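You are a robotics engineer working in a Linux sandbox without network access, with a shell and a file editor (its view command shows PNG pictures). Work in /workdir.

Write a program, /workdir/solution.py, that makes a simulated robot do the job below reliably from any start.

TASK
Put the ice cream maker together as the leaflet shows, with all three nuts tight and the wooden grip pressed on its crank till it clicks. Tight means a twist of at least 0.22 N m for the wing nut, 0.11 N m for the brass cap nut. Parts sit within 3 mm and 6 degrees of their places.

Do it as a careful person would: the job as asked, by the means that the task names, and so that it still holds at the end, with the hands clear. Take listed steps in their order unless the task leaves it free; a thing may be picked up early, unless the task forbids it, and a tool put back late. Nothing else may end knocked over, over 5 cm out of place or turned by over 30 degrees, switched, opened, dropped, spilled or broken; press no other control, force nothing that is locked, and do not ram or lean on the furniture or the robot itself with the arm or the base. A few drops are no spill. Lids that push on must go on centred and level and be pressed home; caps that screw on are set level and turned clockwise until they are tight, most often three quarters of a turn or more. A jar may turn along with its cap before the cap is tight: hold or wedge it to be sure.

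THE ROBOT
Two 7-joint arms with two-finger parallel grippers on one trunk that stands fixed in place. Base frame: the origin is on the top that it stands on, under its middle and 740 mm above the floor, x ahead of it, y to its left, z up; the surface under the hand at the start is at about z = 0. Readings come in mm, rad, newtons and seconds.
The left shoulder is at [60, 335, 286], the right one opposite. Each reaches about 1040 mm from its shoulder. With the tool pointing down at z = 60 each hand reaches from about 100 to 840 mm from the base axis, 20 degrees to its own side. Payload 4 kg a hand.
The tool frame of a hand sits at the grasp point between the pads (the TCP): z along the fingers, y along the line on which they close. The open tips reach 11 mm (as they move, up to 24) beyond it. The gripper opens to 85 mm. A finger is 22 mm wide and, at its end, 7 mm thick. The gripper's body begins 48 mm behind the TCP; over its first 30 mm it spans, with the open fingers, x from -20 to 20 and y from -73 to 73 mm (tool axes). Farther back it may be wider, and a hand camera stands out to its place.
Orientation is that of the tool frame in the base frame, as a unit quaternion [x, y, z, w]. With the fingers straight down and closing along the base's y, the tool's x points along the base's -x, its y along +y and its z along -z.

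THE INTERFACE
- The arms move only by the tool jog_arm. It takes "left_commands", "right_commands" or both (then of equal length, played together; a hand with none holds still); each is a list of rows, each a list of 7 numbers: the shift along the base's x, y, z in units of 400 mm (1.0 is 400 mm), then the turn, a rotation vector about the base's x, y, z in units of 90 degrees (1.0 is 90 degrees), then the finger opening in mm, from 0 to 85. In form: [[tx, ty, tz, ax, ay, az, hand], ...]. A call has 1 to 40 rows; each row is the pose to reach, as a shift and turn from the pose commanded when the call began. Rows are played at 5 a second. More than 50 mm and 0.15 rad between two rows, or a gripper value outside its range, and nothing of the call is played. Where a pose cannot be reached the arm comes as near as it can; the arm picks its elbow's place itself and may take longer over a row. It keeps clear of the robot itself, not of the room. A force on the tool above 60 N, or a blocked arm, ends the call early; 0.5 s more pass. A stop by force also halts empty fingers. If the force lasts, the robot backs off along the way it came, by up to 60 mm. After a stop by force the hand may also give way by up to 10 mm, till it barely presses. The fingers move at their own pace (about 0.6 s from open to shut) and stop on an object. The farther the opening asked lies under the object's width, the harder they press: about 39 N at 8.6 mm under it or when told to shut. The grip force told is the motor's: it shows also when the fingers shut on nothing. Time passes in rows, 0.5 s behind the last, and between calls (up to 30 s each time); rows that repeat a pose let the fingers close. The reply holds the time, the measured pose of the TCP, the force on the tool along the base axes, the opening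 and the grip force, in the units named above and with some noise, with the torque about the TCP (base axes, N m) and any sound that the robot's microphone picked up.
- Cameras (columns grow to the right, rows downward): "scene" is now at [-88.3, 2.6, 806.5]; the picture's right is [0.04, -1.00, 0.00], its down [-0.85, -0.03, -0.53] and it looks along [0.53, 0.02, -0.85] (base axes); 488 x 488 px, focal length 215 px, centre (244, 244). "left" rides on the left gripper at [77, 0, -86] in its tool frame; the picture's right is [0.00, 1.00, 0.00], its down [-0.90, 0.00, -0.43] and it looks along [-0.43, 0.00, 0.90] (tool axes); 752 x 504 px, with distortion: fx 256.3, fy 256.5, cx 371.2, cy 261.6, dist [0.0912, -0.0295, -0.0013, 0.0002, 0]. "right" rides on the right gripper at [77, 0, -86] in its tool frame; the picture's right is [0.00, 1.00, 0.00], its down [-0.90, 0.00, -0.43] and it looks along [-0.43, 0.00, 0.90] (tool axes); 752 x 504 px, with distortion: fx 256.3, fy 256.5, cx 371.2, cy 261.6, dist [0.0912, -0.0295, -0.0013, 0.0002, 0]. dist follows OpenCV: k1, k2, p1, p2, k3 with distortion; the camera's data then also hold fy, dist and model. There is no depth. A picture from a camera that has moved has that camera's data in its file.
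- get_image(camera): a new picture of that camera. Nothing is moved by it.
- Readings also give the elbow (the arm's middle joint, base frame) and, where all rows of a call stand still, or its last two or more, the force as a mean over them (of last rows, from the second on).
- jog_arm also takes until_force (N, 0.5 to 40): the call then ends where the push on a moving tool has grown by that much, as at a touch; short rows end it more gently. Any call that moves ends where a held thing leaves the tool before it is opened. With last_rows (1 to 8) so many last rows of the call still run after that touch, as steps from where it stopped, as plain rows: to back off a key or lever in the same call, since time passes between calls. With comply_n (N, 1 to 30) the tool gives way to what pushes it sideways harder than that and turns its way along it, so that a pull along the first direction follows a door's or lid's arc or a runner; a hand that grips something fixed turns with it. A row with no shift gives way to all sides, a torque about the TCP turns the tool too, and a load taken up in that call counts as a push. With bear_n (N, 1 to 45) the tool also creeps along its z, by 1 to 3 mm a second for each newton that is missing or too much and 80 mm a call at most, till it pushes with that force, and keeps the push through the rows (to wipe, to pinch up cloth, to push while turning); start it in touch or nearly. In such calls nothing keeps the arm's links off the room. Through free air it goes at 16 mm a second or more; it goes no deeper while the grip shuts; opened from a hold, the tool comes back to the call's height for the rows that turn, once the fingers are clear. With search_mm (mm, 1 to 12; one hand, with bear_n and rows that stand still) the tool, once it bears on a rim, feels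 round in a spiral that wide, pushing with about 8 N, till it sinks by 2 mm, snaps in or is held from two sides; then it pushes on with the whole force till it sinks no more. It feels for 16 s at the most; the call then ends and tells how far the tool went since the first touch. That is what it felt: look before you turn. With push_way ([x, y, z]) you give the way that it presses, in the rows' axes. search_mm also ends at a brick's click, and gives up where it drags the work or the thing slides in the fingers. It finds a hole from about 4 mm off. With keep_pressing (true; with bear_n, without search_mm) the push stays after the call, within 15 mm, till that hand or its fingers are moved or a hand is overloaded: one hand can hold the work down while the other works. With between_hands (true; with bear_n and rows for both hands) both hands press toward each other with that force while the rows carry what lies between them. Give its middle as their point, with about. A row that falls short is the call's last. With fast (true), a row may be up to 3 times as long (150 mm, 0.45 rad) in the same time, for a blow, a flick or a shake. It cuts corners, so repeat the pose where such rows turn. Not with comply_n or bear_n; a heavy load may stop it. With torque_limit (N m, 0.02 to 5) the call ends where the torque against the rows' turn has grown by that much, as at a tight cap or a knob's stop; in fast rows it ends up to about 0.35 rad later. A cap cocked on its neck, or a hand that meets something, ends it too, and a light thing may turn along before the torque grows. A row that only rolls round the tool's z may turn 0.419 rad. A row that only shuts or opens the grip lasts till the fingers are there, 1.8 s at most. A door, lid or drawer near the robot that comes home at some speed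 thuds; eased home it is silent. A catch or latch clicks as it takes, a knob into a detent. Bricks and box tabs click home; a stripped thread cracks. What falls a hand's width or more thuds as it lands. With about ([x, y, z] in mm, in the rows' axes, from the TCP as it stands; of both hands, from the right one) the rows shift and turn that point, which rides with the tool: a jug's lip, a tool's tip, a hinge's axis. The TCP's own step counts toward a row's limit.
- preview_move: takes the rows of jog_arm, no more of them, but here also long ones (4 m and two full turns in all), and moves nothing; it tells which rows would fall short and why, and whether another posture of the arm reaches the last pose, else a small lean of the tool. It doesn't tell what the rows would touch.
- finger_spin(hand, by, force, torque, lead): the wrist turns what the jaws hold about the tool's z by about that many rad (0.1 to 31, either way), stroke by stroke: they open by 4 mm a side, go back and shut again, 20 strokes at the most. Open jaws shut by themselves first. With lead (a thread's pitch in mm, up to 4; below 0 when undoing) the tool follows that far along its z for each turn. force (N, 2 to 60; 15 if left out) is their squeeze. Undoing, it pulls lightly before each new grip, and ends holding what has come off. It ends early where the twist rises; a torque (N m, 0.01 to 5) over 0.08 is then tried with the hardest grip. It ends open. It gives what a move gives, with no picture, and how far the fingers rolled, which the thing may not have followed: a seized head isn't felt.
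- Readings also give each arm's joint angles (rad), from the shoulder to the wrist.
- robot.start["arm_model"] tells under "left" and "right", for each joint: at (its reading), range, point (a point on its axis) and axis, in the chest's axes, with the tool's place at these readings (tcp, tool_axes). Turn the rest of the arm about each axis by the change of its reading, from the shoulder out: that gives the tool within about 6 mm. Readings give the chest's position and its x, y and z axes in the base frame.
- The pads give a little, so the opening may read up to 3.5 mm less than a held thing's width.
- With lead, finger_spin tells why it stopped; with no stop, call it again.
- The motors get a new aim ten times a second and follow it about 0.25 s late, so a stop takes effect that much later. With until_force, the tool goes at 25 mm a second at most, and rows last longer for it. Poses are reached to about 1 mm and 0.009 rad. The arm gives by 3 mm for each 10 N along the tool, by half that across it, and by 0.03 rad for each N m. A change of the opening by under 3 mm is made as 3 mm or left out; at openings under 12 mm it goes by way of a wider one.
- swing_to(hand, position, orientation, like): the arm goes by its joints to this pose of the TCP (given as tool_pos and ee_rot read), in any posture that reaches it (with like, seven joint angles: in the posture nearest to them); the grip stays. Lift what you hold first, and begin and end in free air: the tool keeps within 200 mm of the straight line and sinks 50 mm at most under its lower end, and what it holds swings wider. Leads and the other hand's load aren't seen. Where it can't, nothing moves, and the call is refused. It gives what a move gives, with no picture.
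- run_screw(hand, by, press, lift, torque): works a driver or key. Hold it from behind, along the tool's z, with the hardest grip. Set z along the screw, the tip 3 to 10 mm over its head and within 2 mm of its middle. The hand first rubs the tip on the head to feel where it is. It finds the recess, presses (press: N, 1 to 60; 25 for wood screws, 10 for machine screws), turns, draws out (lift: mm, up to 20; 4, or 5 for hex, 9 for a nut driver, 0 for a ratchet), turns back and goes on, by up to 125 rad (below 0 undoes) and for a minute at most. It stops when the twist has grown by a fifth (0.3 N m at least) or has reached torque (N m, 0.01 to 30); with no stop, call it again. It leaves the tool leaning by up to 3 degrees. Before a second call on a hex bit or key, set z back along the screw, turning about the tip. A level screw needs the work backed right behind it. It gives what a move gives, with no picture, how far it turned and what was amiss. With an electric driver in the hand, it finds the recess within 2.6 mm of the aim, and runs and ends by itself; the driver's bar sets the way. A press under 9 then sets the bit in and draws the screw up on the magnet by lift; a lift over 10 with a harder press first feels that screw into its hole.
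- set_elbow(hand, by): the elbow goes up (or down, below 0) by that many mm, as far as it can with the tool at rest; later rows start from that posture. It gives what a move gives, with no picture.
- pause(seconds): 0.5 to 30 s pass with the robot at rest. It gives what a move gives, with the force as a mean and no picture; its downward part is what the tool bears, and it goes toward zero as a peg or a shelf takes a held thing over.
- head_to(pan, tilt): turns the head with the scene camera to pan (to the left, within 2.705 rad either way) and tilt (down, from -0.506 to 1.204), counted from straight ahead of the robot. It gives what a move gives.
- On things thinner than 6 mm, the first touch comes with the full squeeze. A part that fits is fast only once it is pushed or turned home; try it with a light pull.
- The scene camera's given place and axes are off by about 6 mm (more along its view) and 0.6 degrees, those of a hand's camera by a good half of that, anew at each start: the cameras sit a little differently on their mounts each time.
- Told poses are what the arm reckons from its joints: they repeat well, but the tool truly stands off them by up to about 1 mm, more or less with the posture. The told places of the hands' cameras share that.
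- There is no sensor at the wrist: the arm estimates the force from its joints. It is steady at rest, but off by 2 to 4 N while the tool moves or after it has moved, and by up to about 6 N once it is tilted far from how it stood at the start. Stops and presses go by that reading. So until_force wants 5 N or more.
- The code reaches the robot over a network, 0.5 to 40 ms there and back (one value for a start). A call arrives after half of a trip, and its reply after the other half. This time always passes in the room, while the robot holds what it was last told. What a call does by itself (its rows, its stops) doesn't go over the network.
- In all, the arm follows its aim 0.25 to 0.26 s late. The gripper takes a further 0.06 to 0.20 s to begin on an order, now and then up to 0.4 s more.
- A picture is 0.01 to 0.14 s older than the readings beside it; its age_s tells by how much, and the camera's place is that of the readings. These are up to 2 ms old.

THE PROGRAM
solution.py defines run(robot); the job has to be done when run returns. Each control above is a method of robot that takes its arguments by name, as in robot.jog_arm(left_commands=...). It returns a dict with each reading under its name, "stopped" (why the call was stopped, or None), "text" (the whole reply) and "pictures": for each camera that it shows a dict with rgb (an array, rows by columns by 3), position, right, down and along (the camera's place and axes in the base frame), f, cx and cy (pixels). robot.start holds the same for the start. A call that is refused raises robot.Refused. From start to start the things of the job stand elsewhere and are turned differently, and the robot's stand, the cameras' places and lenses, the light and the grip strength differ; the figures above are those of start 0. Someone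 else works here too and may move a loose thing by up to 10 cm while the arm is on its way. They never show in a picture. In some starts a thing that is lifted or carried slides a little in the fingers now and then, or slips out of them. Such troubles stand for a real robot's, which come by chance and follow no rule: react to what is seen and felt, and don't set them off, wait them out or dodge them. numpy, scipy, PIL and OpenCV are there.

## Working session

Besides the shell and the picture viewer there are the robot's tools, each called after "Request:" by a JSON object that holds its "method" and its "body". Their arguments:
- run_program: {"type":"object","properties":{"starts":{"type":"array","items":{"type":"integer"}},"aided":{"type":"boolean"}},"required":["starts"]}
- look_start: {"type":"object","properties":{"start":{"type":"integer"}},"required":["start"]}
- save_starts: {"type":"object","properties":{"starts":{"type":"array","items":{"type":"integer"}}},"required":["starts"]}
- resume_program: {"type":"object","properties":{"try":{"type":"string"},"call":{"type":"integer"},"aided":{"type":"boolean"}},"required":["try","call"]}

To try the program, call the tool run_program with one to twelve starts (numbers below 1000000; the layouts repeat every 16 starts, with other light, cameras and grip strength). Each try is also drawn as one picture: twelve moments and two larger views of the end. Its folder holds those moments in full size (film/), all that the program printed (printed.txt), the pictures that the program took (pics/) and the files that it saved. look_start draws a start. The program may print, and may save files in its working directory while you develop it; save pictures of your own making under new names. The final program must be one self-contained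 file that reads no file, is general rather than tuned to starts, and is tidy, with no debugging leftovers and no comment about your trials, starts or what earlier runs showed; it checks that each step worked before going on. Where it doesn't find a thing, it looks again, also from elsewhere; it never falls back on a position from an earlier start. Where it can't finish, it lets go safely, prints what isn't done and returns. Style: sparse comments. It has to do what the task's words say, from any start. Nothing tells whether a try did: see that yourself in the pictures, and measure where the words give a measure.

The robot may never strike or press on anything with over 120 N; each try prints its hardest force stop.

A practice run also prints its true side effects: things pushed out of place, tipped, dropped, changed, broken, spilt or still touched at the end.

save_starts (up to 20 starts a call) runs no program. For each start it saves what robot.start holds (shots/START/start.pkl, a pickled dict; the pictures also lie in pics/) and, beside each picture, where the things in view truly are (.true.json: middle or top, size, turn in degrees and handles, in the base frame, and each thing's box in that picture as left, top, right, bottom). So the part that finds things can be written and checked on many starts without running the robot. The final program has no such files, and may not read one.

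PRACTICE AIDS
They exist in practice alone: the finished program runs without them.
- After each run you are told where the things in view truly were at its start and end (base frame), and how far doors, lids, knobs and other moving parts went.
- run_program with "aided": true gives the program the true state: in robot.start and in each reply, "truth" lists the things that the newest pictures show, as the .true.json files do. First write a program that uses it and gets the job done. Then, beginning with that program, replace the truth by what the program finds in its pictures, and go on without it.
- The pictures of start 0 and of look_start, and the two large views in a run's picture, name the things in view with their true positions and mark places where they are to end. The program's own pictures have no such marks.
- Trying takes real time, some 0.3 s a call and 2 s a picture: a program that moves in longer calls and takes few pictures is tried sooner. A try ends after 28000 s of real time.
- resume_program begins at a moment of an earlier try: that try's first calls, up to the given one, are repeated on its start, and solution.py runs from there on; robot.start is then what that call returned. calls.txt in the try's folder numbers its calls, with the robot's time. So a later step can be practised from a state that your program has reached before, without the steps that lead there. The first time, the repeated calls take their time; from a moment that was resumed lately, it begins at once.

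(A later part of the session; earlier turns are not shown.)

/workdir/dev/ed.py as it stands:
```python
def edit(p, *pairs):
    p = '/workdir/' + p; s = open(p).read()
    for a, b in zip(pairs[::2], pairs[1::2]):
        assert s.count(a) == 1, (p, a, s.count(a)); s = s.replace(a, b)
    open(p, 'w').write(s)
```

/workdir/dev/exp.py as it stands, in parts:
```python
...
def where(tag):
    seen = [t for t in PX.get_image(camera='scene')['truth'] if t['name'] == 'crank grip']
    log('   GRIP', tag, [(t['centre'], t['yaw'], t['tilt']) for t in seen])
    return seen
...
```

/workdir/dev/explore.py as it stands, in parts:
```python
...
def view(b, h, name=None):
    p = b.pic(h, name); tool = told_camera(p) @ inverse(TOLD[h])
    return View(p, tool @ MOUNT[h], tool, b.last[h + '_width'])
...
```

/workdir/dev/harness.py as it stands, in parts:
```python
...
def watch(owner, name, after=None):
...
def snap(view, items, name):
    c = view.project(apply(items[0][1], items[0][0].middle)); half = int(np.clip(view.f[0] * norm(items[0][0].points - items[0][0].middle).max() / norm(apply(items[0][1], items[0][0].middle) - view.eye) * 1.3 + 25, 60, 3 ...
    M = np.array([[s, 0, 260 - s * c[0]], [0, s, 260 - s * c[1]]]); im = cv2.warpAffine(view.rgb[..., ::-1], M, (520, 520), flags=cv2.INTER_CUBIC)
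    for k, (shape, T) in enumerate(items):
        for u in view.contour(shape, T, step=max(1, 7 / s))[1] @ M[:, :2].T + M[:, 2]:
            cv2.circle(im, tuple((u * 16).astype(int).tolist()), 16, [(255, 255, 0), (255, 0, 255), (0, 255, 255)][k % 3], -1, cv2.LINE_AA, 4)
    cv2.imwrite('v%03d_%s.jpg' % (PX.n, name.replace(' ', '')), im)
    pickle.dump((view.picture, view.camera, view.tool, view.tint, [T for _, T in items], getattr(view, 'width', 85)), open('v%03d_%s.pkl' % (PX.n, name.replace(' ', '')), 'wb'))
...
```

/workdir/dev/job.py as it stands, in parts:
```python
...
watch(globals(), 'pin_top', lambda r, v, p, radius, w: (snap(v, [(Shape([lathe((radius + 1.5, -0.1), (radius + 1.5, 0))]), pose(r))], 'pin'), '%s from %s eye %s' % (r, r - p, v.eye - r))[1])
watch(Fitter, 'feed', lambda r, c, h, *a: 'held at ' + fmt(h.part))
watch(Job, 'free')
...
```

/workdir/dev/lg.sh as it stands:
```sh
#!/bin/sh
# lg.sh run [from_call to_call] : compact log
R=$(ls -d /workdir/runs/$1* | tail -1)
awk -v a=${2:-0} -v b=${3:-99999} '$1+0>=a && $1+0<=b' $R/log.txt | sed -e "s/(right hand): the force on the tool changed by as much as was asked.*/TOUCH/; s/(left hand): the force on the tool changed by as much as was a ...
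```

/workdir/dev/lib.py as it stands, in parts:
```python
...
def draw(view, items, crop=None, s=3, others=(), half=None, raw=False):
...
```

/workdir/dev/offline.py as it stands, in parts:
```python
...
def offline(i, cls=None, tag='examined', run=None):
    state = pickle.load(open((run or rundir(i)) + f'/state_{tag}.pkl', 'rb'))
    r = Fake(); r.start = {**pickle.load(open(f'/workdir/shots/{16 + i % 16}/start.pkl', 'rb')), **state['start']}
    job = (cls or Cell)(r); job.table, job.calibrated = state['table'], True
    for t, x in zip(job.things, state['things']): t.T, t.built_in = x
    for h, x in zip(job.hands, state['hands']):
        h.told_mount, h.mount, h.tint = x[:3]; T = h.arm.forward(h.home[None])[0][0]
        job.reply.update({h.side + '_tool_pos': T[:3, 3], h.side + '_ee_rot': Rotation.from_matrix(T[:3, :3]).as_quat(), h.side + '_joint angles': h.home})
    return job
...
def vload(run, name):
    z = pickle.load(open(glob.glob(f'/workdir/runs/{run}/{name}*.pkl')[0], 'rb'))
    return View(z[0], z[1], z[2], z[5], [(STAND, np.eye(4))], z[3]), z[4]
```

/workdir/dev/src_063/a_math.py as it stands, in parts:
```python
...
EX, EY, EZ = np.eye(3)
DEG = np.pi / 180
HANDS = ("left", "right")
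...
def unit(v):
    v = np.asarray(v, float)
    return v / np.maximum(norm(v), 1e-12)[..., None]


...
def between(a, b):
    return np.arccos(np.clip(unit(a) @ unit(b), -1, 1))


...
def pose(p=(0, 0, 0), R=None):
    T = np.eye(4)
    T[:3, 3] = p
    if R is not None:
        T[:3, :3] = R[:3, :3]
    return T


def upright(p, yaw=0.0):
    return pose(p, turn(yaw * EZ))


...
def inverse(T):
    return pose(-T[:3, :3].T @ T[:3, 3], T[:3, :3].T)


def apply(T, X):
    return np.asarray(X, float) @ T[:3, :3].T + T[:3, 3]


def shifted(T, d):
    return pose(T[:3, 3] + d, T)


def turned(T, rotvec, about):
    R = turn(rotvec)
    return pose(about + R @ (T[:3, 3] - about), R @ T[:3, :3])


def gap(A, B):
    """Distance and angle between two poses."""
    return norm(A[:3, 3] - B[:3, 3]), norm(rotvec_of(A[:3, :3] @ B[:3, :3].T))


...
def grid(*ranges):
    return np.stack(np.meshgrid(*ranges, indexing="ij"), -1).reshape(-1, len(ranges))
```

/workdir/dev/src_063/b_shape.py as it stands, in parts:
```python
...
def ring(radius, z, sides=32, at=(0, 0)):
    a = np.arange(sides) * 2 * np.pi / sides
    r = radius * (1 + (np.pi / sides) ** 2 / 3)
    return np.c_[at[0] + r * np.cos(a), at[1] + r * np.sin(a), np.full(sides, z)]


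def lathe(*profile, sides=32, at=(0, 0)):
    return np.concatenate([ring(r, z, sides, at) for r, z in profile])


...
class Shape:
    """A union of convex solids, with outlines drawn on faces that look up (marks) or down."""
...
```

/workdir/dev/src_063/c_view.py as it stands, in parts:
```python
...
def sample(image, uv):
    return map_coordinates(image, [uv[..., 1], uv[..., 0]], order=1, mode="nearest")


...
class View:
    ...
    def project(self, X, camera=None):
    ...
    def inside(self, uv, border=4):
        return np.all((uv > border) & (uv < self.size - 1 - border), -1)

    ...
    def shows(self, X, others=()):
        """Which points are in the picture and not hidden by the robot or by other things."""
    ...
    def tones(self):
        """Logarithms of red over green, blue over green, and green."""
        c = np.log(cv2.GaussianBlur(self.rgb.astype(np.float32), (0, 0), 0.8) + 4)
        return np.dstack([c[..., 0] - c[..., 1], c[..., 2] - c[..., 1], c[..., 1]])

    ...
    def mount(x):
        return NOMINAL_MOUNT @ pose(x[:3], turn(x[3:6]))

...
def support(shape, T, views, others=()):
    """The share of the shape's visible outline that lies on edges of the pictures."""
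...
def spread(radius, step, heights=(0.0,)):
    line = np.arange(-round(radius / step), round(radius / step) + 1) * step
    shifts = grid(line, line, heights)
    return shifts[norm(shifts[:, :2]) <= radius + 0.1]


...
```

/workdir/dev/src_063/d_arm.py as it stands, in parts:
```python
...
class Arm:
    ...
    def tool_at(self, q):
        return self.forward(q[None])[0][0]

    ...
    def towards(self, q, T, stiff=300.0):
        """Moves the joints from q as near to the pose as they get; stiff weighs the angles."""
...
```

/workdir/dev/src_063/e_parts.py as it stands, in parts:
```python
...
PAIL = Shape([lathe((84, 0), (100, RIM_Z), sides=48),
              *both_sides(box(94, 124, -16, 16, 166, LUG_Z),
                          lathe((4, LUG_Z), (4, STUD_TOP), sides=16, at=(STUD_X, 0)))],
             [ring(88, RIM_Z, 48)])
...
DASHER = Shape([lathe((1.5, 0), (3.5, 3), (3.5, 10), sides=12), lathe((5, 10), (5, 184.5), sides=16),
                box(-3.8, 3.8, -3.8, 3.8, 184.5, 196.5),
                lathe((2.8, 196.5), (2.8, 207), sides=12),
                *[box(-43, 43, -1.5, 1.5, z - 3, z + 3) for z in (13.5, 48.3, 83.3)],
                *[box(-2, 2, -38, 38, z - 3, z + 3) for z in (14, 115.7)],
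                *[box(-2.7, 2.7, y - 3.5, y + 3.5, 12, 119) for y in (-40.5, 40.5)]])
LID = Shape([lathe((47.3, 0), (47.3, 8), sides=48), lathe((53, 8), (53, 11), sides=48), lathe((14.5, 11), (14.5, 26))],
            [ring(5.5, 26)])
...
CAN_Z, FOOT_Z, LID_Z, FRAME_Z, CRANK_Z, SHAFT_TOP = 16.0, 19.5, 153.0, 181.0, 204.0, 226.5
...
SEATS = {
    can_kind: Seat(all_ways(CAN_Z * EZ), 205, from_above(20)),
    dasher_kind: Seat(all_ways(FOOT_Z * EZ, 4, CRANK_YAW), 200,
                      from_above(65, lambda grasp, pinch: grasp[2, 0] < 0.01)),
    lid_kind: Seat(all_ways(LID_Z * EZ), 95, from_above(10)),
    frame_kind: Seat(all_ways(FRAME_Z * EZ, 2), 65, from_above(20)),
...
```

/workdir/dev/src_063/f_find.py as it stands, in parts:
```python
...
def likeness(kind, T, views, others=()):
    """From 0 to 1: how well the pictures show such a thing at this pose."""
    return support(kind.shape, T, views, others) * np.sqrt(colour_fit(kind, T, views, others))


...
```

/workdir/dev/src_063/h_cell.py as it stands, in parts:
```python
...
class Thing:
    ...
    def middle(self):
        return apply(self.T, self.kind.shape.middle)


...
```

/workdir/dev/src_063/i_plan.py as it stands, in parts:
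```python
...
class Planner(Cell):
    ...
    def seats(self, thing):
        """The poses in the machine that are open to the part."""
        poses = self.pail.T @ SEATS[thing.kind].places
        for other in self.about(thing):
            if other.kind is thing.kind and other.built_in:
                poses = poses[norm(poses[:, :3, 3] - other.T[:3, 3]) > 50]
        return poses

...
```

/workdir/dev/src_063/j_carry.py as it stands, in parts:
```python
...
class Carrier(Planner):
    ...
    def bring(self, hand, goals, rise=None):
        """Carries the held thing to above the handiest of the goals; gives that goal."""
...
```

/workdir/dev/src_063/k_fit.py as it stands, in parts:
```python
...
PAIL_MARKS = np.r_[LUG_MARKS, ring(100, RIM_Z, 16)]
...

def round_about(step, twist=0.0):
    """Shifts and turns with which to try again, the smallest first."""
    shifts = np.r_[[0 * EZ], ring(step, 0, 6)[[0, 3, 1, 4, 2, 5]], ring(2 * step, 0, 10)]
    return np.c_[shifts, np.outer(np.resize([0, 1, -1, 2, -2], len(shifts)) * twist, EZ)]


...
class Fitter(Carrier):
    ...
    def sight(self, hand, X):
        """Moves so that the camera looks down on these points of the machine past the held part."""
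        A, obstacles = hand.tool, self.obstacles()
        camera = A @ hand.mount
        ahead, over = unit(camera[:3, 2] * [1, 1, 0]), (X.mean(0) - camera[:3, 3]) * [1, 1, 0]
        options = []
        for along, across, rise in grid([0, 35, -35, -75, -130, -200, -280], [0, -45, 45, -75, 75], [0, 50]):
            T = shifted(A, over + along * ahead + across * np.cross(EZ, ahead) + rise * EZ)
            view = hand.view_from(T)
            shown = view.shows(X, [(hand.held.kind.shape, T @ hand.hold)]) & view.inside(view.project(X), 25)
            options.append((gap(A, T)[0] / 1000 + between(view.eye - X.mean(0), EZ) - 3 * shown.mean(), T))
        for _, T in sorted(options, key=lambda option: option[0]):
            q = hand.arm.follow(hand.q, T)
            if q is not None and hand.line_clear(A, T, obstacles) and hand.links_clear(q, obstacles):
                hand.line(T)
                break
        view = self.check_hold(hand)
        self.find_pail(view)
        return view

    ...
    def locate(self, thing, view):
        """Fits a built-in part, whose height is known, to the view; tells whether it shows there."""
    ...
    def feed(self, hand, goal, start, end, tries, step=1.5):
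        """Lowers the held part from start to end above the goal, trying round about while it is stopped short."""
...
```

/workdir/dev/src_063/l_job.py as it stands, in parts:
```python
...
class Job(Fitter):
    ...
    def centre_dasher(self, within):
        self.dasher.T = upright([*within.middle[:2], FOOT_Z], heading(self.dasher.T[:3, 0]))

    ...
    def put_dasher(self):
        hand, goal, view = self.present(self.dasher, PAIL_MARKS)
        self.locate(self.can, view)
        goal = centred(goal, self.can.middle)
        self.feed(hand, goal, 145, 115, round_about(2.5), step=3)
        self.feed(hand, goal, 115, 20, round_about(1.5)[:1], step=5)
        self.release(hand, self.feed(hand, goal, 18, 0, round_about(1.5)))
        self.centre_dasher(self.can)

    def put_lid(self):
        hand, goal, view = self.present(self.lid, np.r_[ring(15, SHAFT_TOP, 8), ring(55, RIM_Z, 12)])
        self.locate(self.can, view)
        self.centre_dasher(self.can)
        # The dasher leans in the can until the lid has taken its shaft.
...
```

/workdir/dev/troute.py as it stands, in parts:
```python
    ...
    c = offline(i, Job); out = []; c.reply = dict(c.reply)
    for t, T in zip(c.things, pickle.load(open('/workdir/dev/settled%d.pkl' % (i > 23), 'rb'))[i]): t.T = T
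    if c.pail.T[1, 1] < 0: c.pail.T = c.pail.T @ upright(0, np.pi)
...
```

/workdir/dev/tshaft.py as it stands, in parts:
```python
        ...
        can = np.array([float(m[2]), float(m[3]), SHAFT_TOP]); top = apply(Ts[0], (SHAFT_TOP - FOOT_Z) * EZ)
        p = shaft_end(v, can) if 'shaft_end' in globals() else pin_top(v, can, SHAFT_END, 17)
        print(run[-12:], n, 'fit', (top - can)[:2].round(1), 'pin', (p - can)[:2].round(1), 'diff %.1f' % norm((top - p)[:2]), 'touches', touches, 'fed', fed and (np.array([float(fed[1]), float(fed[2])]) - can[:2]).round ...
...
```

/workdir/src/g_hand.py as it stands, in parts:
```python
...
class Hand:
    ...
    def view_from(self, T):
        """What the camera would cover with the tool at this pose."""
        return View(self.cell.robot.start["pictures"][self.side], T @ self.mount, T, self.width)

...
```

View /tmp/m.png

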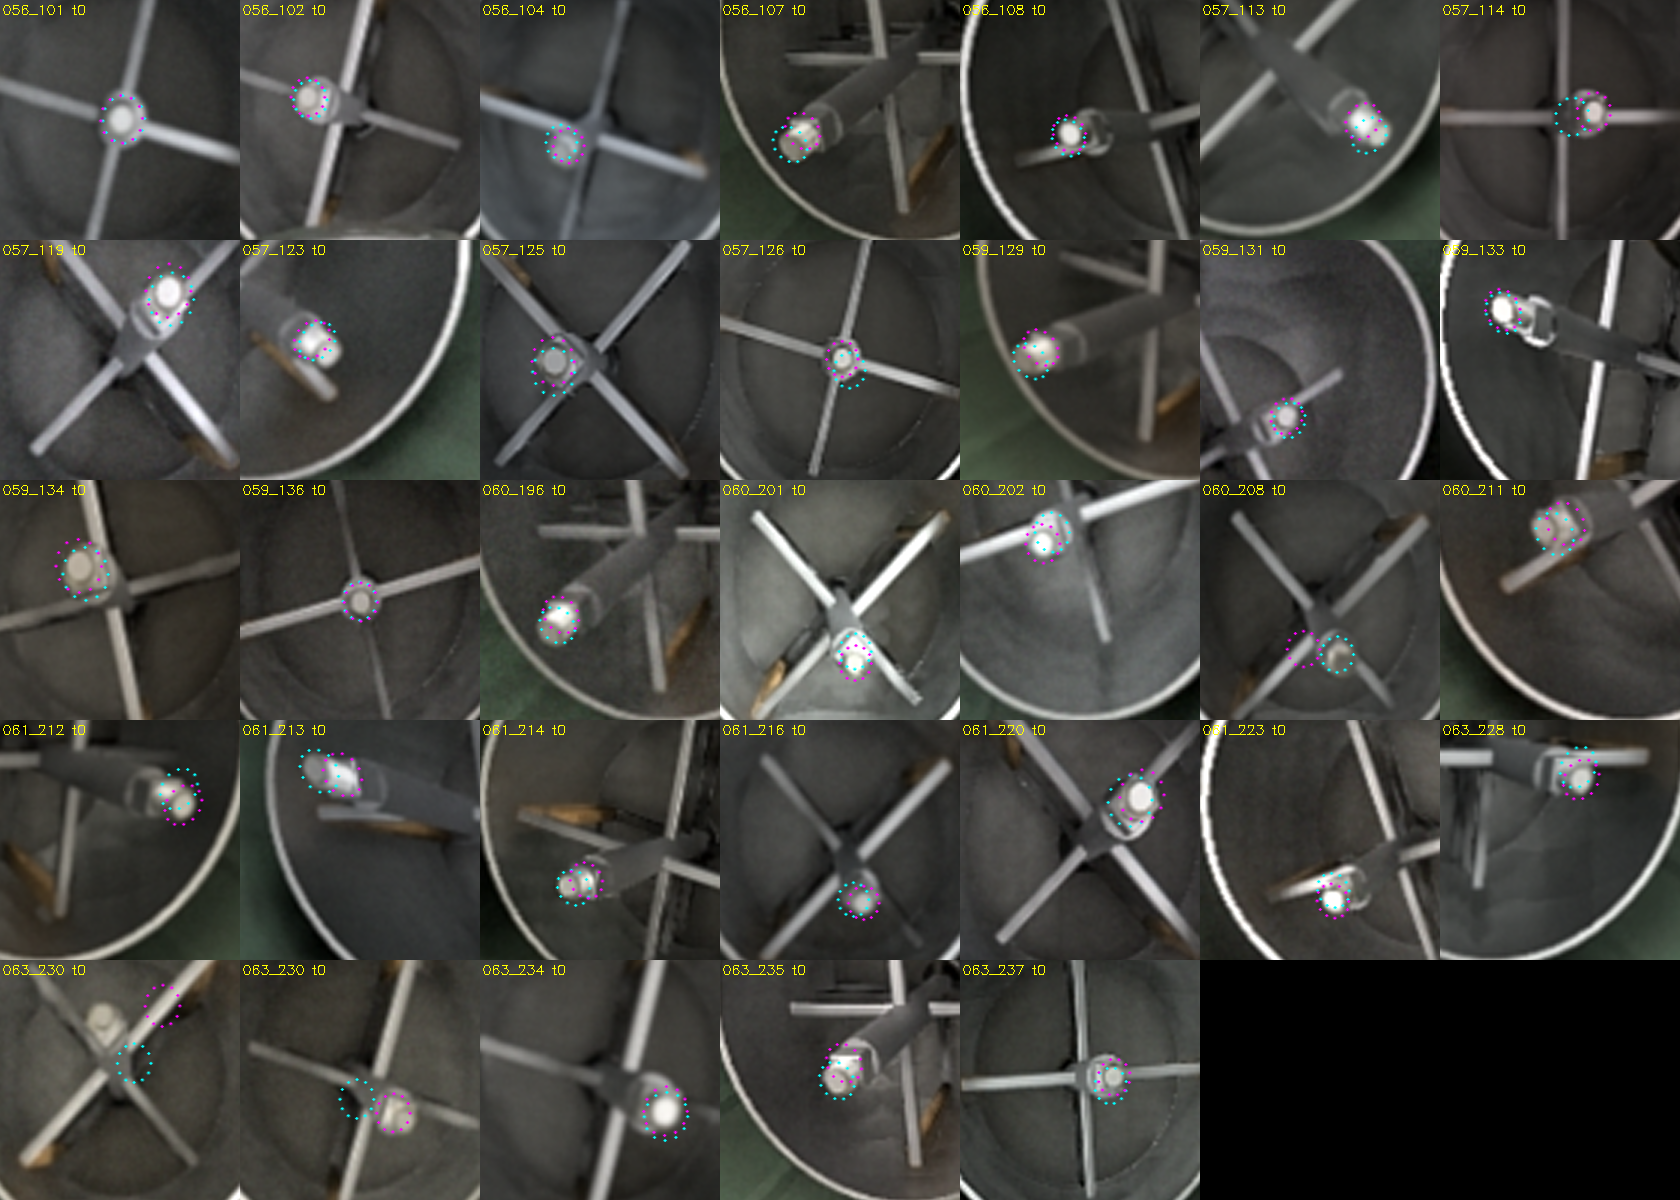

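```bash
cd /workdir && python3 - <<'E'
exec(open('dev/ed.py').read())
edit('src/k_fit.py', '''def round_about(''', '''def shaft_end(view, middle):
    """The top of the dasher's shaft, which leans in the can: its thread is brighter and wider than the bars below."""
    places = np.r_[middle[:2], SHAFT_TOP] + spread(18, 0.5)
    downward = unit(np.r_[middle[:2], FOOT_Z] - places)
    thread = np.concatenate([(places + depth * downward)[:, None] + np.r_[ring(2.2, 0, 12), ring(1, 0, 4)]
                             for depth in (0, 4, 8)], 1)
    light = np.sort(sample(view.tones[..., 2], view.project(thread)), 1)
    return places[np.argmax(light[:, :16].mean(1))]


def round_about(''')
E
python3 dev/tshaft.py | awk '{print $1, $(NF-8), $(NF-7), $(NF-6), $(NF-5)}' | paste - - - 
```

```text
056_start101 [1. 1.] diff 0.9	056_start102 [-8. -7.] diff 1.2	056_start104 [-10. -0.5] diff 1.3
056_start107 [-10. 4.] diff 2.4	056_start108 [1.5 4.5] diff 0.3	057_start113 -11.5] diff 1.5 touches
057_start114 [5.5 6.5] diff 5.8	057_start119 [-8. 8.] diff 0.9	057_start123 [3. 9.] diff 1.2
057_start125 -6.5] diff 2.2 touches	057_start126 [1. 1.5] diff 2.1	059_start129 6. ] diff 1.6
059_start131 [13. -4.] diff 1.2	059_start133 4. ] diff 0.7	059_start134 [-6. 2.] diff 1.8
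059_start136 [1. 0.5] diff 1.3	060_start196 [-11. 4.] diff 0.7	060_start201 -10.5] diff 0.9 touches
060_start202 13.5] diff 2.4 touches	060_start208 [-4. 11.] diff 0.1	060_start211 [-3. 13.] diff 1.3
061_start212 [13. -1.5] diff 1.5	061_start213 [-10.5 6.5] diff 2.1	061_start214 -10.5] diff 0.9 touches
061_start216 5.5] diff 2.5 touches	061_start220 [-5.5 10.5] diff 2.0	061_start223 [-6. 8.] diff 0.7
063_start228 [11. 8.5] diff 0.2	063_start230 pin [-10.5 -3.5] diff	063_start230 [-10. -4.] diff 9.7
063_start234 7.5] diff 1.0 touches	063_start235 1. ] diff 2.2	063_start237 [-3. -4.] diff 2.8
```

View /tmp/m.png

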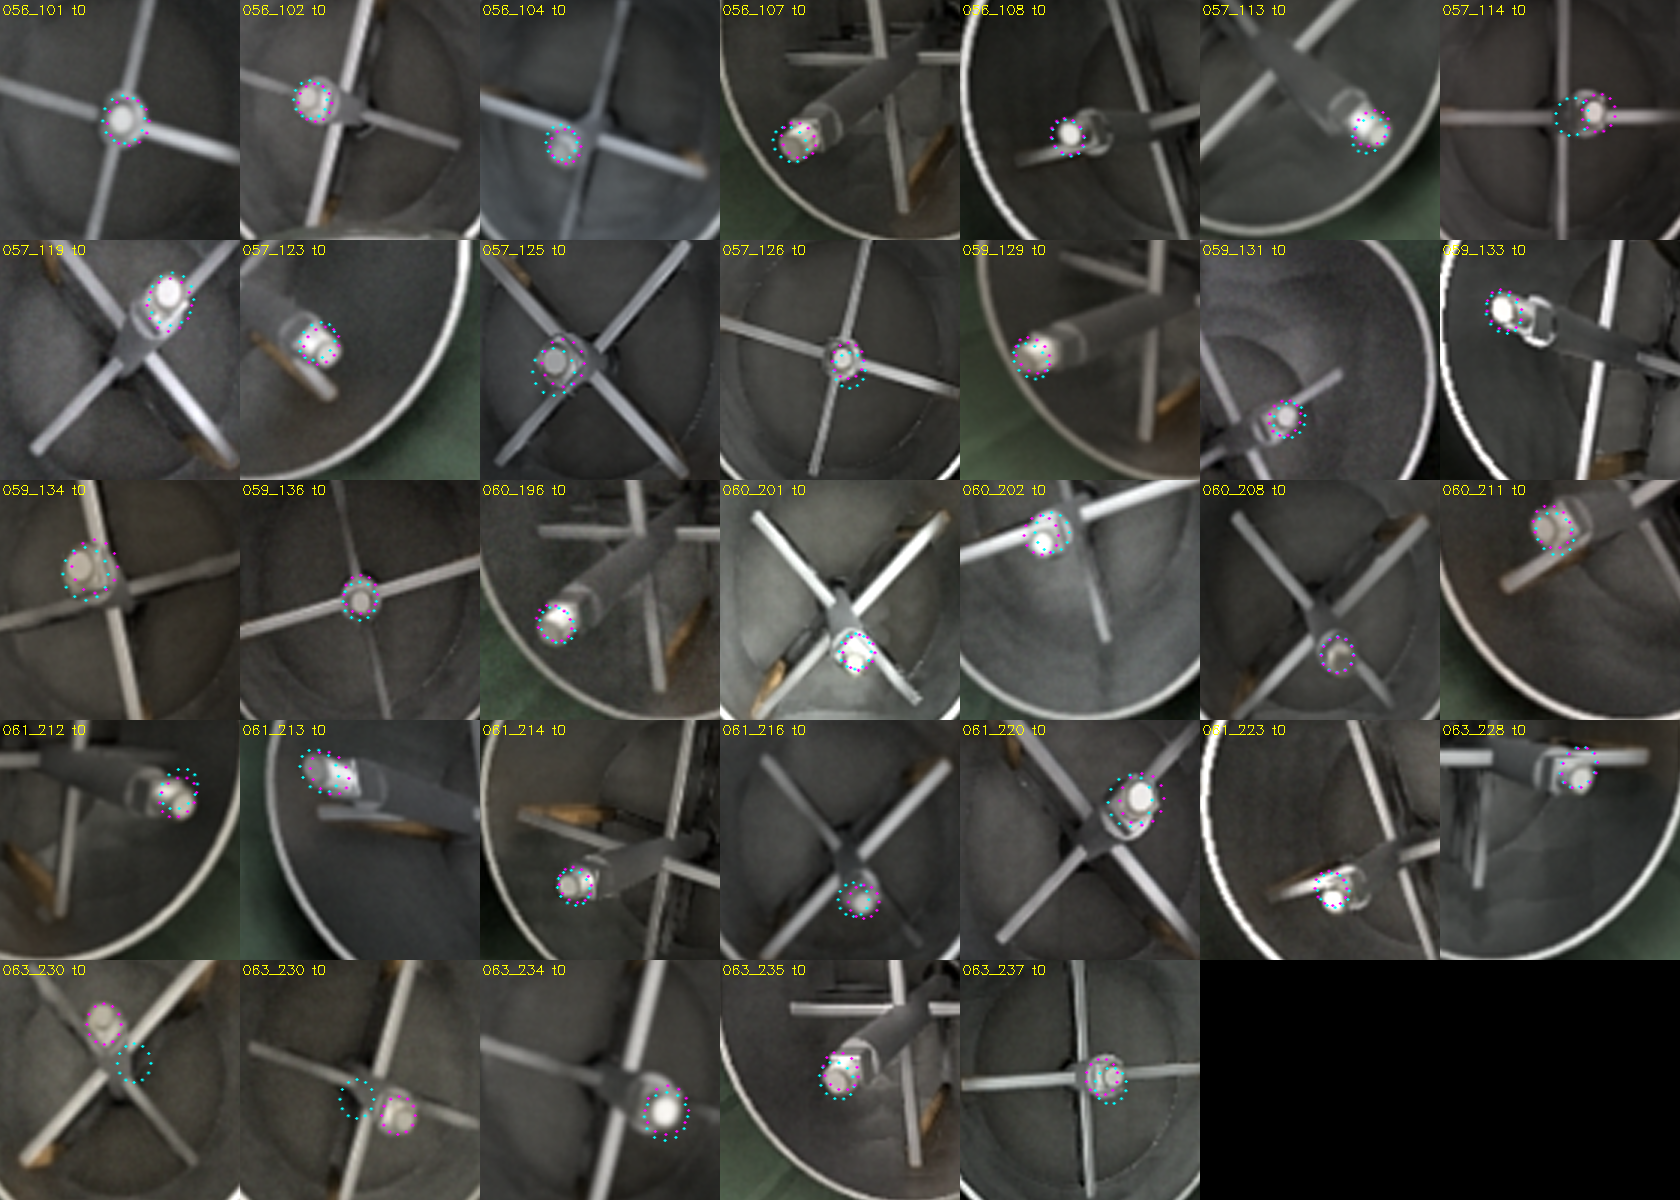

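```bash
cd /workdir && python3 - <<'E'
exec(open('dev/ed.py').read())
edit('src/k_fit.py', '''def shaft_end(view, middle):''', '''def shaft_end(view, middle, others):''',
'''    light = np.sort(sample(view.tones[..., 2], view.project(thread)), 1)
    return places[np.argmax(light[:, :16].mean(1))]
''', '''    shown = view.shows(thread.reshape(-1, 3), others).reshape(thread.shape[:2])
    light = np.sort(np.where(shown, sample(view.tones[..., 2], view.project(thread)), -9), 1)
    return places[np.argmax(light[:, :16].mean(1))]
''')
edit('src/l_job.py', '''        self.centre_dasher(self.can)
        # The dasher leans in the can until the lid has taken its shaft.
        self.locate(self.dasher, view)
        shaft_top = apply(self.dasher.T, (SHAFT_TOP - FOOT_Z) * EZ)
        self.centre_dasher(self.can)
        self.feed(''', '''        self.centre_dasher(self.can)
        shaft_top = shaft_end(view, self.can.middle, [(LID, hand.part)])
        self.feed(''')
edit('dev/tshaft.py', 'shaft_end(v, can)', 'shaft_end(v, can, [(LID, v.tool @ pose([0, 0, 36.3], np.diag([-1., 1, -1])))])')
edit('dev/job.py', "watch(Fitter, 'feed'", "watch(globals(), 'shaft_end', lambda r, v, m, o: (snap(v, [(Shape([lathe((3.6, -0.1), (3.6, 0))]), pose(r))], 'shaft'), '%s' % (r - m))[1])\nwatch(Fitter, 'feed'")
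E
time python3 dev/tshaft.py | sed 's/.*diff//; s/touches.*//' | tr '\n' ' '; sed -n '/def tones/,/^    def /p;/def shows/,/^    def /p' src/c_view.py;  cd runs/063_start226; python3 - <<'E'
exec(open('/workdir/dev/offline.py').read())
v, Ts = vload('063_start226', 'v100_hold_dasher')
P = upright([381.1, -29.8, 0], -45 * DEG)
cv2.imwrite('/tmp/m.png', draw(v, [(PAIL, P), (DASHER, Ts[0])], s=1.5))
print(v.eye, support(PAIL, P, [v], [(DASHER, Ts[0])]), likeness(pail_kind, P, [v], [(DASHER, Ts[0])]))
E
```

```text
 0.9   1.2   1.3   2.4   0.3   1.5   5.8   0.9   1.2   2.2   2.1   1.6   1.2   0.7   1.8   1.3   0.7   0.9   2.4   0.1   1.3   1.5   2.1   0.9   2.5   2.0   0.7   0.2   9.7   9.7   1.0   2.2   2.8      def shows(self, X, others=()):
        """Which points are in the picture and not hidden by the robot or by other things."""
        free = self.before(X, self.robot_cover)[0]
        blockers = list(others) if self.tool is None else [(self.gripper, self.tool), *others]
        for shape, T in blockers:
            into = inverse(T)
            free[free] = ~shape.hides(apply(into, X[free]), apply(into, self.eye), -0.4)
        return free

    def tones(self):
    def tones(self):
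        """Logarithms of red over green, blue over green, and green."""
        c = np.log(cv2.GaussianBlur(self.rgb.astype(np.float32), (0, 0), 0.8) + 4)
        return np.dstack([c[..., 0] - c[..., 1], c[..., 2] - c[..., 1], c[..., 1]])

    def colour(self, name):
[380.65 -28.96 376.57] 0.0 0.0
real	0m11.978s
user	0m17.836s
sys	0m2.896s
```

View /tmp/m.png

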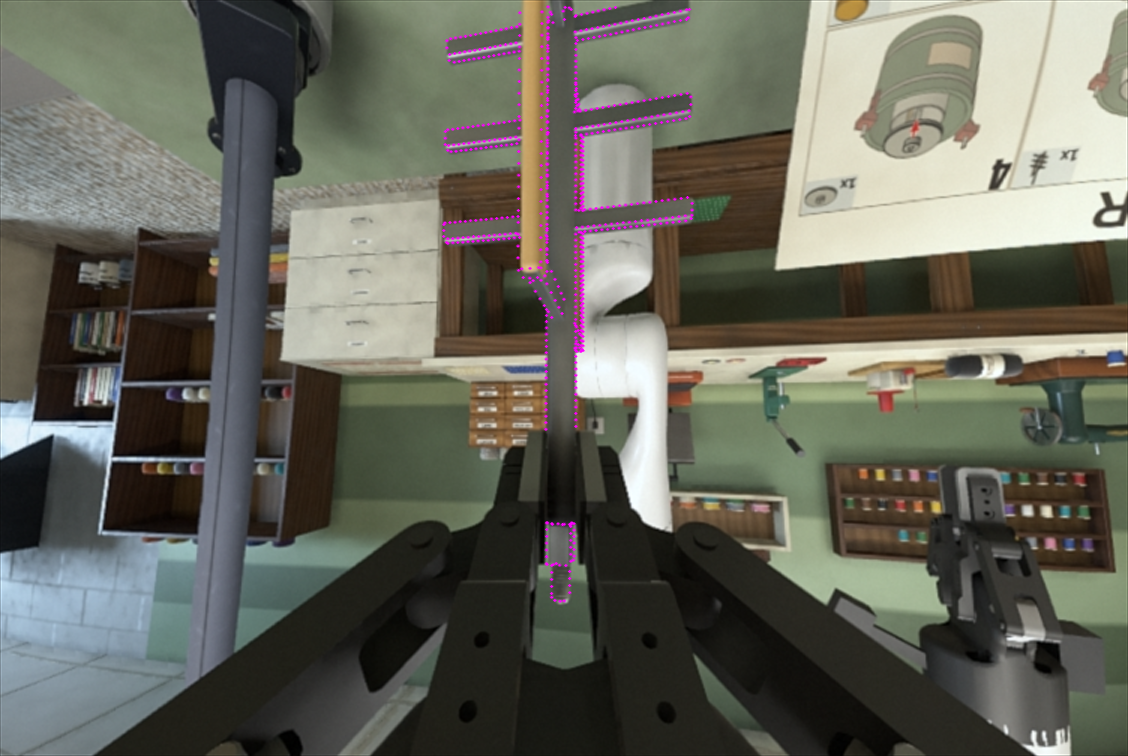

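```bash
cd /workdir && grep -n "def turned" -A4 src/a_math.py && python3 - <<'E'
exec(open('dev/ed.py').read())
edit('src/k_fit.py', '''        camera = A @ hand.mount
        ahead, over = unit(camera[:3, 2] * [1, 1, 0]), (X.mean(0) - camera[:3, 3]) * [1, 1, 0]
        options = []
        for along, across, rise in grid([0, 35, -35, -75, -130, -200, -280], [0, -45, 45, -75, 75], [0, 50]):
            T = shifted(A, over + along * ahead + across * np.cross(EZ, ahead) + rise * EZ)
            view = hand.view_from(T)
            shown = view.shows(X, [(hand.held.kind.shape, T @ hand.hold)]) & view.inside(view.project(X), 25)
            options.append((gap(A, T)[0] / 1000 + between(view.eye - X.mean(0), EZ) - 3 * shown.mean(), T))
''', '''        ahead = unit((A @ hand.mount)[:3, 2] * [1, 1, 0])
        left, options = np.cross(EZ, ahead), []
        for along, across, rise, dip in grid([0, 35, -35, -75, -130, -200, -280], [0, -45, 45, -75, 75], [0, 50], [0, 0.5]):
            T = turned(A, dip * left, A[:3, 3])
            over = (X.mean(0) - apply(T, hand.mount[:3, 3])) * [1, 1, 0]
            T = shifted(T, over + along * ahead + across * left + rise * EZ)
            view = hand.view_from(T)
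            shown = view.shows(X, [(hand.held.kind.shape, T @ hand.hold)]) & view.inside(view.project(X), 25)
            options.append((gap(A, T)[0] / 1000 + 3 * dip + between(view.eye - X.mean(0), EZ) - 3 * shown.mean(), T))
''')
E
cat > dev/tsight.py <<'E'
exec(open('/workdir/dev/offline.py').read())
def put(c, h, q, w):
    T = h.arm.tool_at(q); c.reply.update({h.side + '_tool_pos': T[:3, 3], h.side + '_ee_rot': Rotation.from_matrix(T[:3, :3]).as_quat(), h.side + '_joint angles': q, h.side + '_width': w})
for i in map(int, sys.argv[1:]):
    c = offline(i, Job); out = []; c.reply = dict(c.reply)
    for t, T in zip(c.things, pickle.load(open('/workdir/dev/settled%d.pkl' % (i > 23), 'rb'))[i]): t.T = T
    if c.pail.T[1, 1] < 0: c.pail.T = c.pail.T @ upright(0, np.pi)
    c.can.T = c.seats(c.can)[0]; c.can.built_in = True; t = c.dasher; t.T = None
    grasps, pinches = t.kind.grasps; seen = set()
    for h in c.hands:
      for g, p in zip(grasps, pinches):
        lean = round(between(g[:3, 2], -EZ) / DEG)
        if not SEATS[t.kind].allows(g, p) or (h.side, lean) in seen: continue
        seen.add((h.side, lean))
        put(c, h, h.home, 10); h.held, h.hold, h.pinch = t, inverse(g), p
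        h.travel = lambda q, low: put(c, h, q, 10)
        h.line = lambda T: put(c, h, h.arm.towards(h.q, T), 10)
        c.check_hold = lambda h: h.view_from(h.tool); c.find_pail = lambda v: None
        try:
            goal = c.bring(h, c.seats(t), 200); A = h.tool; X = apply(c.pail.T, PAIL_MARKS); t0 = time.time()
            v = c.sight(h, X)
            out.append('%s%d: %.2f%s' % (h.side[0], lean, v.shows(X, [(DASHER, h.part)]).mean(), 'D' * int(gap(A, h.tool)[1] > 0.1)))
        except Trouble as e: out.append('%s%d: -' % (h.side[0], lean))
        h.held = None; put(c, h, h.home, 85)
    print(i % 16, ' '.join(out), '%.1fs' % (time.time() - t0), flush=True)
E
python3 dev/tsight.py 18 20 28;  SRC=/workdir/dev/src_063 python3 dev/tsight.py 18 20 28
```

```text
95:def turned(T, rotvec, about):
96-    R = turn(rotvec)
97-    return pose(about + R @ (T[:3, 3] - about), R @ T[:3, :3])
98-
99-Traceback (most recent call last):
  File "/workdir/dev/tsight.py", line 21, in <module>
    v = c.sight(h, X)
  File "/workdir/src/k_fit.py", line 66, in sight
    view = hand.view_from(T)
  File "/workdir/src/g_hand.py", line 85, in view_from
    return View(self.cell.robot.start["pictures"][self.side], T @ self.mount, T, self.width)
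  File "/workdir/src/c_view.py", line 57, in __init__
    self.rgb = picture["rgb"]
               ~~~~~~~^^^^^^^
KeyError: 'rgb'
Traceback (most recent call last):
  File "/workdir/dev/tsight.py", line 21, in <module>
    v = c.sight(h, X)
  File "/workdir/dev/src_063/k_fit.py", line 54, in sight
    view = hand.view_from(T)
  File "/workdir/dev/src_063/g_hand.py", line 85, in view_from
    return View(self.cell.robot.start["pictures"][self.side], T @ self.mount, T, self.width)
  File "/workdir/dev/src_063/c_view.py", line 57, in __init__
    self.rgb = picture["rgb"]
               ~~~~~~~^^^^^^^
KeyError: 'rgb'
```

```bash
cd /workdir && sed -i "s/^    c = offline(i, Job); out = \[\]; c.reply = dict(c.reply)/&\n    for k in HANDS: c.robot.start['pictures'][k]['rgb'] = np.zeros((504, 752, 3), np.uint8)/" dev/tsight.py; python3 dev/tsight.py 18 20 28;  SRC=/workdir/dev/src_063 python3 dev/tsight.py 18 20 28
```

```text
2 l60: - l62: - l15: 0.93 l0: 0.96 r60: - r62: - r15: 0.93 r0: 0.96 0.1s
4 l60: - l62: - l15: 0.93 l0: 0.96 r60: - r62: - r15: 0.96 r0: 0.96 0.1s
12 l60: - l62: - l15: 0.89 l0: 0.96 r60: - r62: - r15: 0.96 r0: 0.96 0.1s
2 l60: - l62: - l15: 0.93 l0: 0.96 r60: - r62: - r15: 0.93 r0: 0.96 0.1s
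4 l60: - l62: - l15: 0.93 l0: 0.96 r60: - r62: - r15: 0.96 r0: 0.96 0.1s
12 l60: - l62: - l15: 0.89 l0: 0.96 r60: - r62: - r15: 0.96 r0: 0.96 0.1s
```

```bash
cd /workdir && sed -i "s/        seen.add((h.side, lean))/        pass/; s/            out.append('%s%d: %.2f%s'/            seen.add((h.side, lean)); out.append('%s%d: %.2f%s'/; s/except Trouble as e: out.append.*/except Trouble as e: pass/" dev/tsight.py; python3 dev/tsight.py 18 20 28;  SRC=/workdir/dev/src_063 python3 dev/tsight.py 18 20 28
```

```text
2 l60: 0.64 l62: 0.64 l15: 0.93 l0: 0.96 r62: 0.68 r60: 0.68 r15: 0.93 r0: 0.96 0.1s
4 l60: 0.39 l15: 0.93 l0: 0.96 r60: 0.64 r62: 0.57 r15: 0.96 r0: 0.96 0.1s
12 l60: 0.71 l62: 0.71 l15: 0.89 l0: 0.96 r60: 0.64 r62: 0.64 r15: 0.96 r0: 0.96 0.1s
2 l60: 0.64 l62: 0.64 l15: 0.93 l0: 0.96 r62: 0.68 r60: 0.68 r15: 0.93 r0: 0.96 0.1s
4 l60: 0.39 l15: 0.93 l0: 0.96 r60: 0.64 r62: 0.57 r15: 0.96 r0: 0.96 0.1s
12 l60: 0.71 l62: 0.71 l15: 0.89 l0: 0.96 r60: 0.64 r62: 0.64 r15: 0.96 r0: 0.96 0.1s
```

```bash
cd /workdir && cat > /tmp/t.py <<'E'
exec(open('/workdir/dev/tsight.py').read().split('for i in')[0])
c = offline(226, Job, 's1', '/workdir/runs/063_start226'); c.reply = dict(c.reply)
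for k in HANDS: c.robot.start['pictures'][k]['rgb'] = np.zeros((504, 752, 3), np.uint8)
v, Ts = vload('063_start226', 'v100_hold_dasher'); h = c.hands[0]; t = c.dasher; t.T = None
h.held, h.hold, h.pinch = t, inverse(v.tool) @ Ts[0], t.kind.pinches[0]; put(c, h, h.home, 10)
h.travel = lambda q, low: put(c, h, q, 10)
h.line = lambda T: put(c, h, h.arm.towards(h.q, T), 10)
c.check_hold = lambda h: h.view_from(h.tool); c.find_pail = lambda v: None
goal = c.bring(h, c.seats(t), 200); A = h.tool; X = apply(c.pail.T, PAIL_MARKS); print(h.q, A[:3, 3], A[:3, 2])
v = c.sight(h, X); print(v.shows(X, [(DASHER, h.part)]).mean(), gap(A, h.tool), v.eye, h.q)
E
python3 /tmp/t.py;  SRC=/workdir/dev/src_063 python3 /tmp/t.py
```

```text
[ 0.33  0.7  -0.04  1.03 -0.84  1.96 -1.1 ] [390.85 -21.97 395.5 ] [-0.69 -0.49 -0.53]
0.8571428571428571 (np.float64(76.55560817277097), np.float64(0.49999999591028277)) [544.18  86.01 435.12] [ 0.44  0.64  0.08  0.8  -0.51  1.97 -1.11]
[ 0.33  0.7  -0.04  1.03 -0.84  1.96 -1.1 ] [390.85 -21.97 395.5 ] [-0.69 -0.49 -0.53]
0.0 (np.float64(128.8745824588274), np.float64(2.968099103615172e-10)) [380.56 -29.01 377.06] [ 0.54  0.54 -0.03  1.3  -0.9   1.73 -1.13]
```

```bash
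cd /workdir && grep -E "=====|find_pail|TROUBLE" runs/063_start228/log.txt | sed 's/  */ /g' | cut -c1-120 | tail -32
```

```text
 0 0s ===== 0 finding the parts
 35 121s ===== 1 putting the can in
 60 166s find_pail -> None [ 267.1 -100.9 0.2] z[-0.002 0.001 1. ] yaw -134.7 
 70 190s ===== 2 putting the dasher in
 98 249s find_pail -> None [ 265.4 -100.9 0. ] z[ 0. -0.001 1. ] yaw -135.0 
115 278s ===== 3 pressing the lid on
143 328s find_pail -> None [265.6 -99.5 0.1] z[ 0. -0.001 1. ] yaw -135.0 
170 373s ===== 4 putting the frame on
195 420s find_pail -> None [ 266.5 -101.5 0.2] z[-0.003 -0.001 1. ] yaw -134.5 
208 444s ===== 5 tightening wing nut 1
277 598s find_pail -> None [ 265.3 -100.9 0. ] z[0. 0. 1.] yaw -134.9 
351 862s ===== 6 tightening wing nut 2
417 977s find_pail -> None [264.1 -97.5 0. ] z[0. 0. 1.] yaw -138.5 
508 1263s ===== 7 putting the crank on
536 1307s find_pail -> None [ 266.8 -101.9 0. ] z[0. 0. 1.] yaw -143.2 
540 1311s find_pail -> None [ 266.9 -102.1 0. ] z[0. 0. 1.] yaw -143.2 
556 1332s ===== 8 tightening the cap nut
587 1384s find_pail -> None [ 268.8 -101.9 0. ] z[0. 0. 1.] yaw -143.2 
633 1691s ===== 9 pressing the grip on
698 1811s find_pail -> None [ 270.4 -101.1 0. ] z[0. 0. 1.] yaw -143.7 
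719 1843s ===== 10 turning the crank to the label
725 1849s find_pail -> None [ 270.4 -102. 0. ] z[0. 0. 1.] yaw -143.8 
736 1868s find_pail -> None [ 270. -101.4 0. ] z[0. 0. 1.] yaw -143.7 
747 1884s find_pail -> None [ 268.9 -102. 0. ] z[0. 0. 1.] yaw -143.9 
758 1900s find_pail -> None [ 268.7 -102.9 0. ] z[0. 0. 1.] yaw -143.7 
```

```bash
cd /workdir && X='xxxx' W=230 sh dev/lg.sh 063_start228 285 352 | cut -c1-230; grep -n "THREADS" -B3 -A3 src/e_parts.py | head -30
```

```text
286 612s locate wing nut -> True [343.5 -23.2 200.6] yaw -164.6 sup 0.80 like 0.77 
290 615s locate wing nut -> True [343.6 -23.3 200.6] yaw -164.8 sup 0.83 like 0.80 
292 619s jog_arm r uf8 [343.7, -22.7, 228.1] F [-2.0, 0.5, -0.2] Mz 0.02 w 45.6 
294 629s finger_spin r  [343.2, -23.1, 227.6] F [-0.4, 2.3, -1.9] Mz 0.01 w 25.7 [ 0.9 0.3 0.2 1.7 -0.1 1.1 -0.5] {rolled: 3.142, 'strokes': 2}
296 638s finger_spin r  [343.4, -22.7, 227.4] F [0.3, 1.6, -0.3] Mz 0.17 w 25.7 [ 1.1 0.3 0.4 1.7 -0.1 1.1 -2.1] {rolled: 1.658, 'strokes': 2}
300 652s finger_spin r  [343.7, -22.5, 227.0] F [-0.2, 1.8, 1.3] Mz 0.05 w 25.7 [ 0.5 0.4 -0.5 1.7 0.2 1.1 -1.5] {rolled: 2.286, 'strokes': 2}
304 667s finger_spin r  [343.2, -23.2, 226.1] F [0.4, 0.9, -0.7] Mz 0.05 w 25.7 [ 0.5 0.4 -0.4 1.7 0.2 1.1 -1.4] {rolled: 3.037, 'strokes': 2}
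308 682s finger_spin r  [343.4, -23.0, 225.5] F [0.9, 0.9, 0.3] Mz 0.04 w 25.7 [ 0.5 0.4 -0.4 1.7 0.2 1.1 -1.4] {rolled: 3.142, 'strokes': 2}
312 696s finger_spin r  [343.7, -23.2, 224.9] F [2.3, 1.4, 0.5] Mz 0.02 w 25.7 [ 0.5 0.4 -0.4 1.7 0.2 1.1 -1.4] {rolled: 3.089, 'strokes': 2}
316 711s finger_spin r  [344.2, -23.3, 224.0] F [-1.1, 1.5, 0.5] Mz 0.04 w 25.7 [ 0.5 0.4 -0.4 1.7 0.2 1.1 -1.4] {rolled: 3.142, 'strokes': 2}
320 726s finger_spin r  [344.0, -23.5, 224.0] F [-0.3, 2.0, -0.7] Mz 0.04 w 25.7 [ 0.5 0.4 -0.5 1.7 0.2 1.1 -1.4] {rolled: 3.124, 'strokes': 2}
324 741s finger_spin r  [343.6, -23.3, 223.3] F [-0.1, 1.3, 0.1] Mz 0.11 w 25.7 [ 0.6 0.4 -0.4 1.7 0.1 1.1 -1.3] {rolled: 3.142, 'strokes': 2}
328 756s finger_spin r  [344.4, -23.5, 221.9] F [0.0, 0.2, 1.4] Mz 0.05 w 25.7 [ 0.6 0.4 -0.4 1.7 0.1 1.1 -1.3] {rolled: 3.142, 'strokes': 2}
332 771s finger_spin r  [343.8, -23.3, 222.2] F [-0.4, 0.8, 0.1] Mz 0.08 w 25.7 [ 0.5 0.4 -0.4 1.7 0.2 1.1 -1.4] {rolled: 3.142, 'strokes': 2}
337 787s finger_spin r  [343.3, -23.3, 220.6] F [-1.0, 2.3, 1.1] Mz 0.06 w 25.7 [ 0.6 0.4 -0.4 1.7 0.1 1.1 -1.3] {rolled: 3.142, 'strokes': 2}
341 825s finger_spin r  [343.5, -23.2, 220.8] F [-3.1, 2.1, 0.5] Mz 0.03 w 45.6 [ 0.2 0.5 -1. 1.7 0.5 1.2 -0.8] TWIST {rolled: 2.478, 'strokes': 4}
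345 846s finger_spin r  [344.6, -23.3, 219.8] F [0.0, 0.9, 0.0] Mz -0.05 w 27.6 [ 0. 0.8 -1.4 1.7 0.8 1.4 0.6] TWIST {rolled: 1.344, 'strokes': 3}
347 858s finger_spin r  [343.5, -23.6, 220.6] F [-0.5, 1.3, 0.1] Mz 0.01 w 26.7 [ 0. 0.7 -1.4 1.7 0.8 1.3 0.6] TWIST {rolled: 0.017, 'strokes': 2}
347 858s screw wing nut -> None 
351 862s locate wing nut -> True [344.6 -24.9 193. ] yaw 150.1 sup 0.79 like 0.76 
351 862s STATE s5 call 351
351 862s ===== 6 tightening wing nut 2
243-    return lambda grasp, pinch: -grasp[2, 2] > np.cos(degrees * DEG) and suits(grasp, pinch)
244-
245-
246:THREADS = {wing_kind: Thread(200.6, 193.0, 1.25, 30, 0.4), cap_kind: Thread(222.0, 216.0, 1.0, 15, 0.2)}
247-SEATS = {
248-    can_kind: Seat(all_ways(CAN_Z * EZ), 205, from_above(20)),
249-    dasher_kind: Seat(all_ways(FOOT_Z * EZ, 4, CRANK_YAW), 200,
250-                      from_above(65, lambda grasp, pinch: grasp[2, 0] < 0.01)),
251-    lid_kind: Seat(all_ways(LID_Z * EZ), 95, from_above(10)),
252-    frame_kind: Seat(all_ways(FRAME_Z * EZ, 2), 65, from_above(20)),
253:    wing_kind: Seat(np.concatenate([all_ways([x, 0, THREADS[wing_kind].start]) for x in (STUD_X, -STUD_X)]), 35,
254-                    from_above(1, lambda grasp, pinch: pinch.way[1] == 1)),
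255-    crank_kind: Seat(all_ways(CRANK_Z * EZ, 1, CRANK_YAW), 45, from_above(1, lambda grasp, pinch: pinch.point[0] == 0)),
256:    cap_kind: Seat(all_ways(THREADS[cap_kind].start * EZ), 35, from_above(1)),
257-    grip_kind: Seat(all_ways([0, PIN_X, CRANK_Z + PIN_FOOT]), 50, from_above(1, lambda grasp, pinch: pinch.point[2] > 30)),
258-}
```

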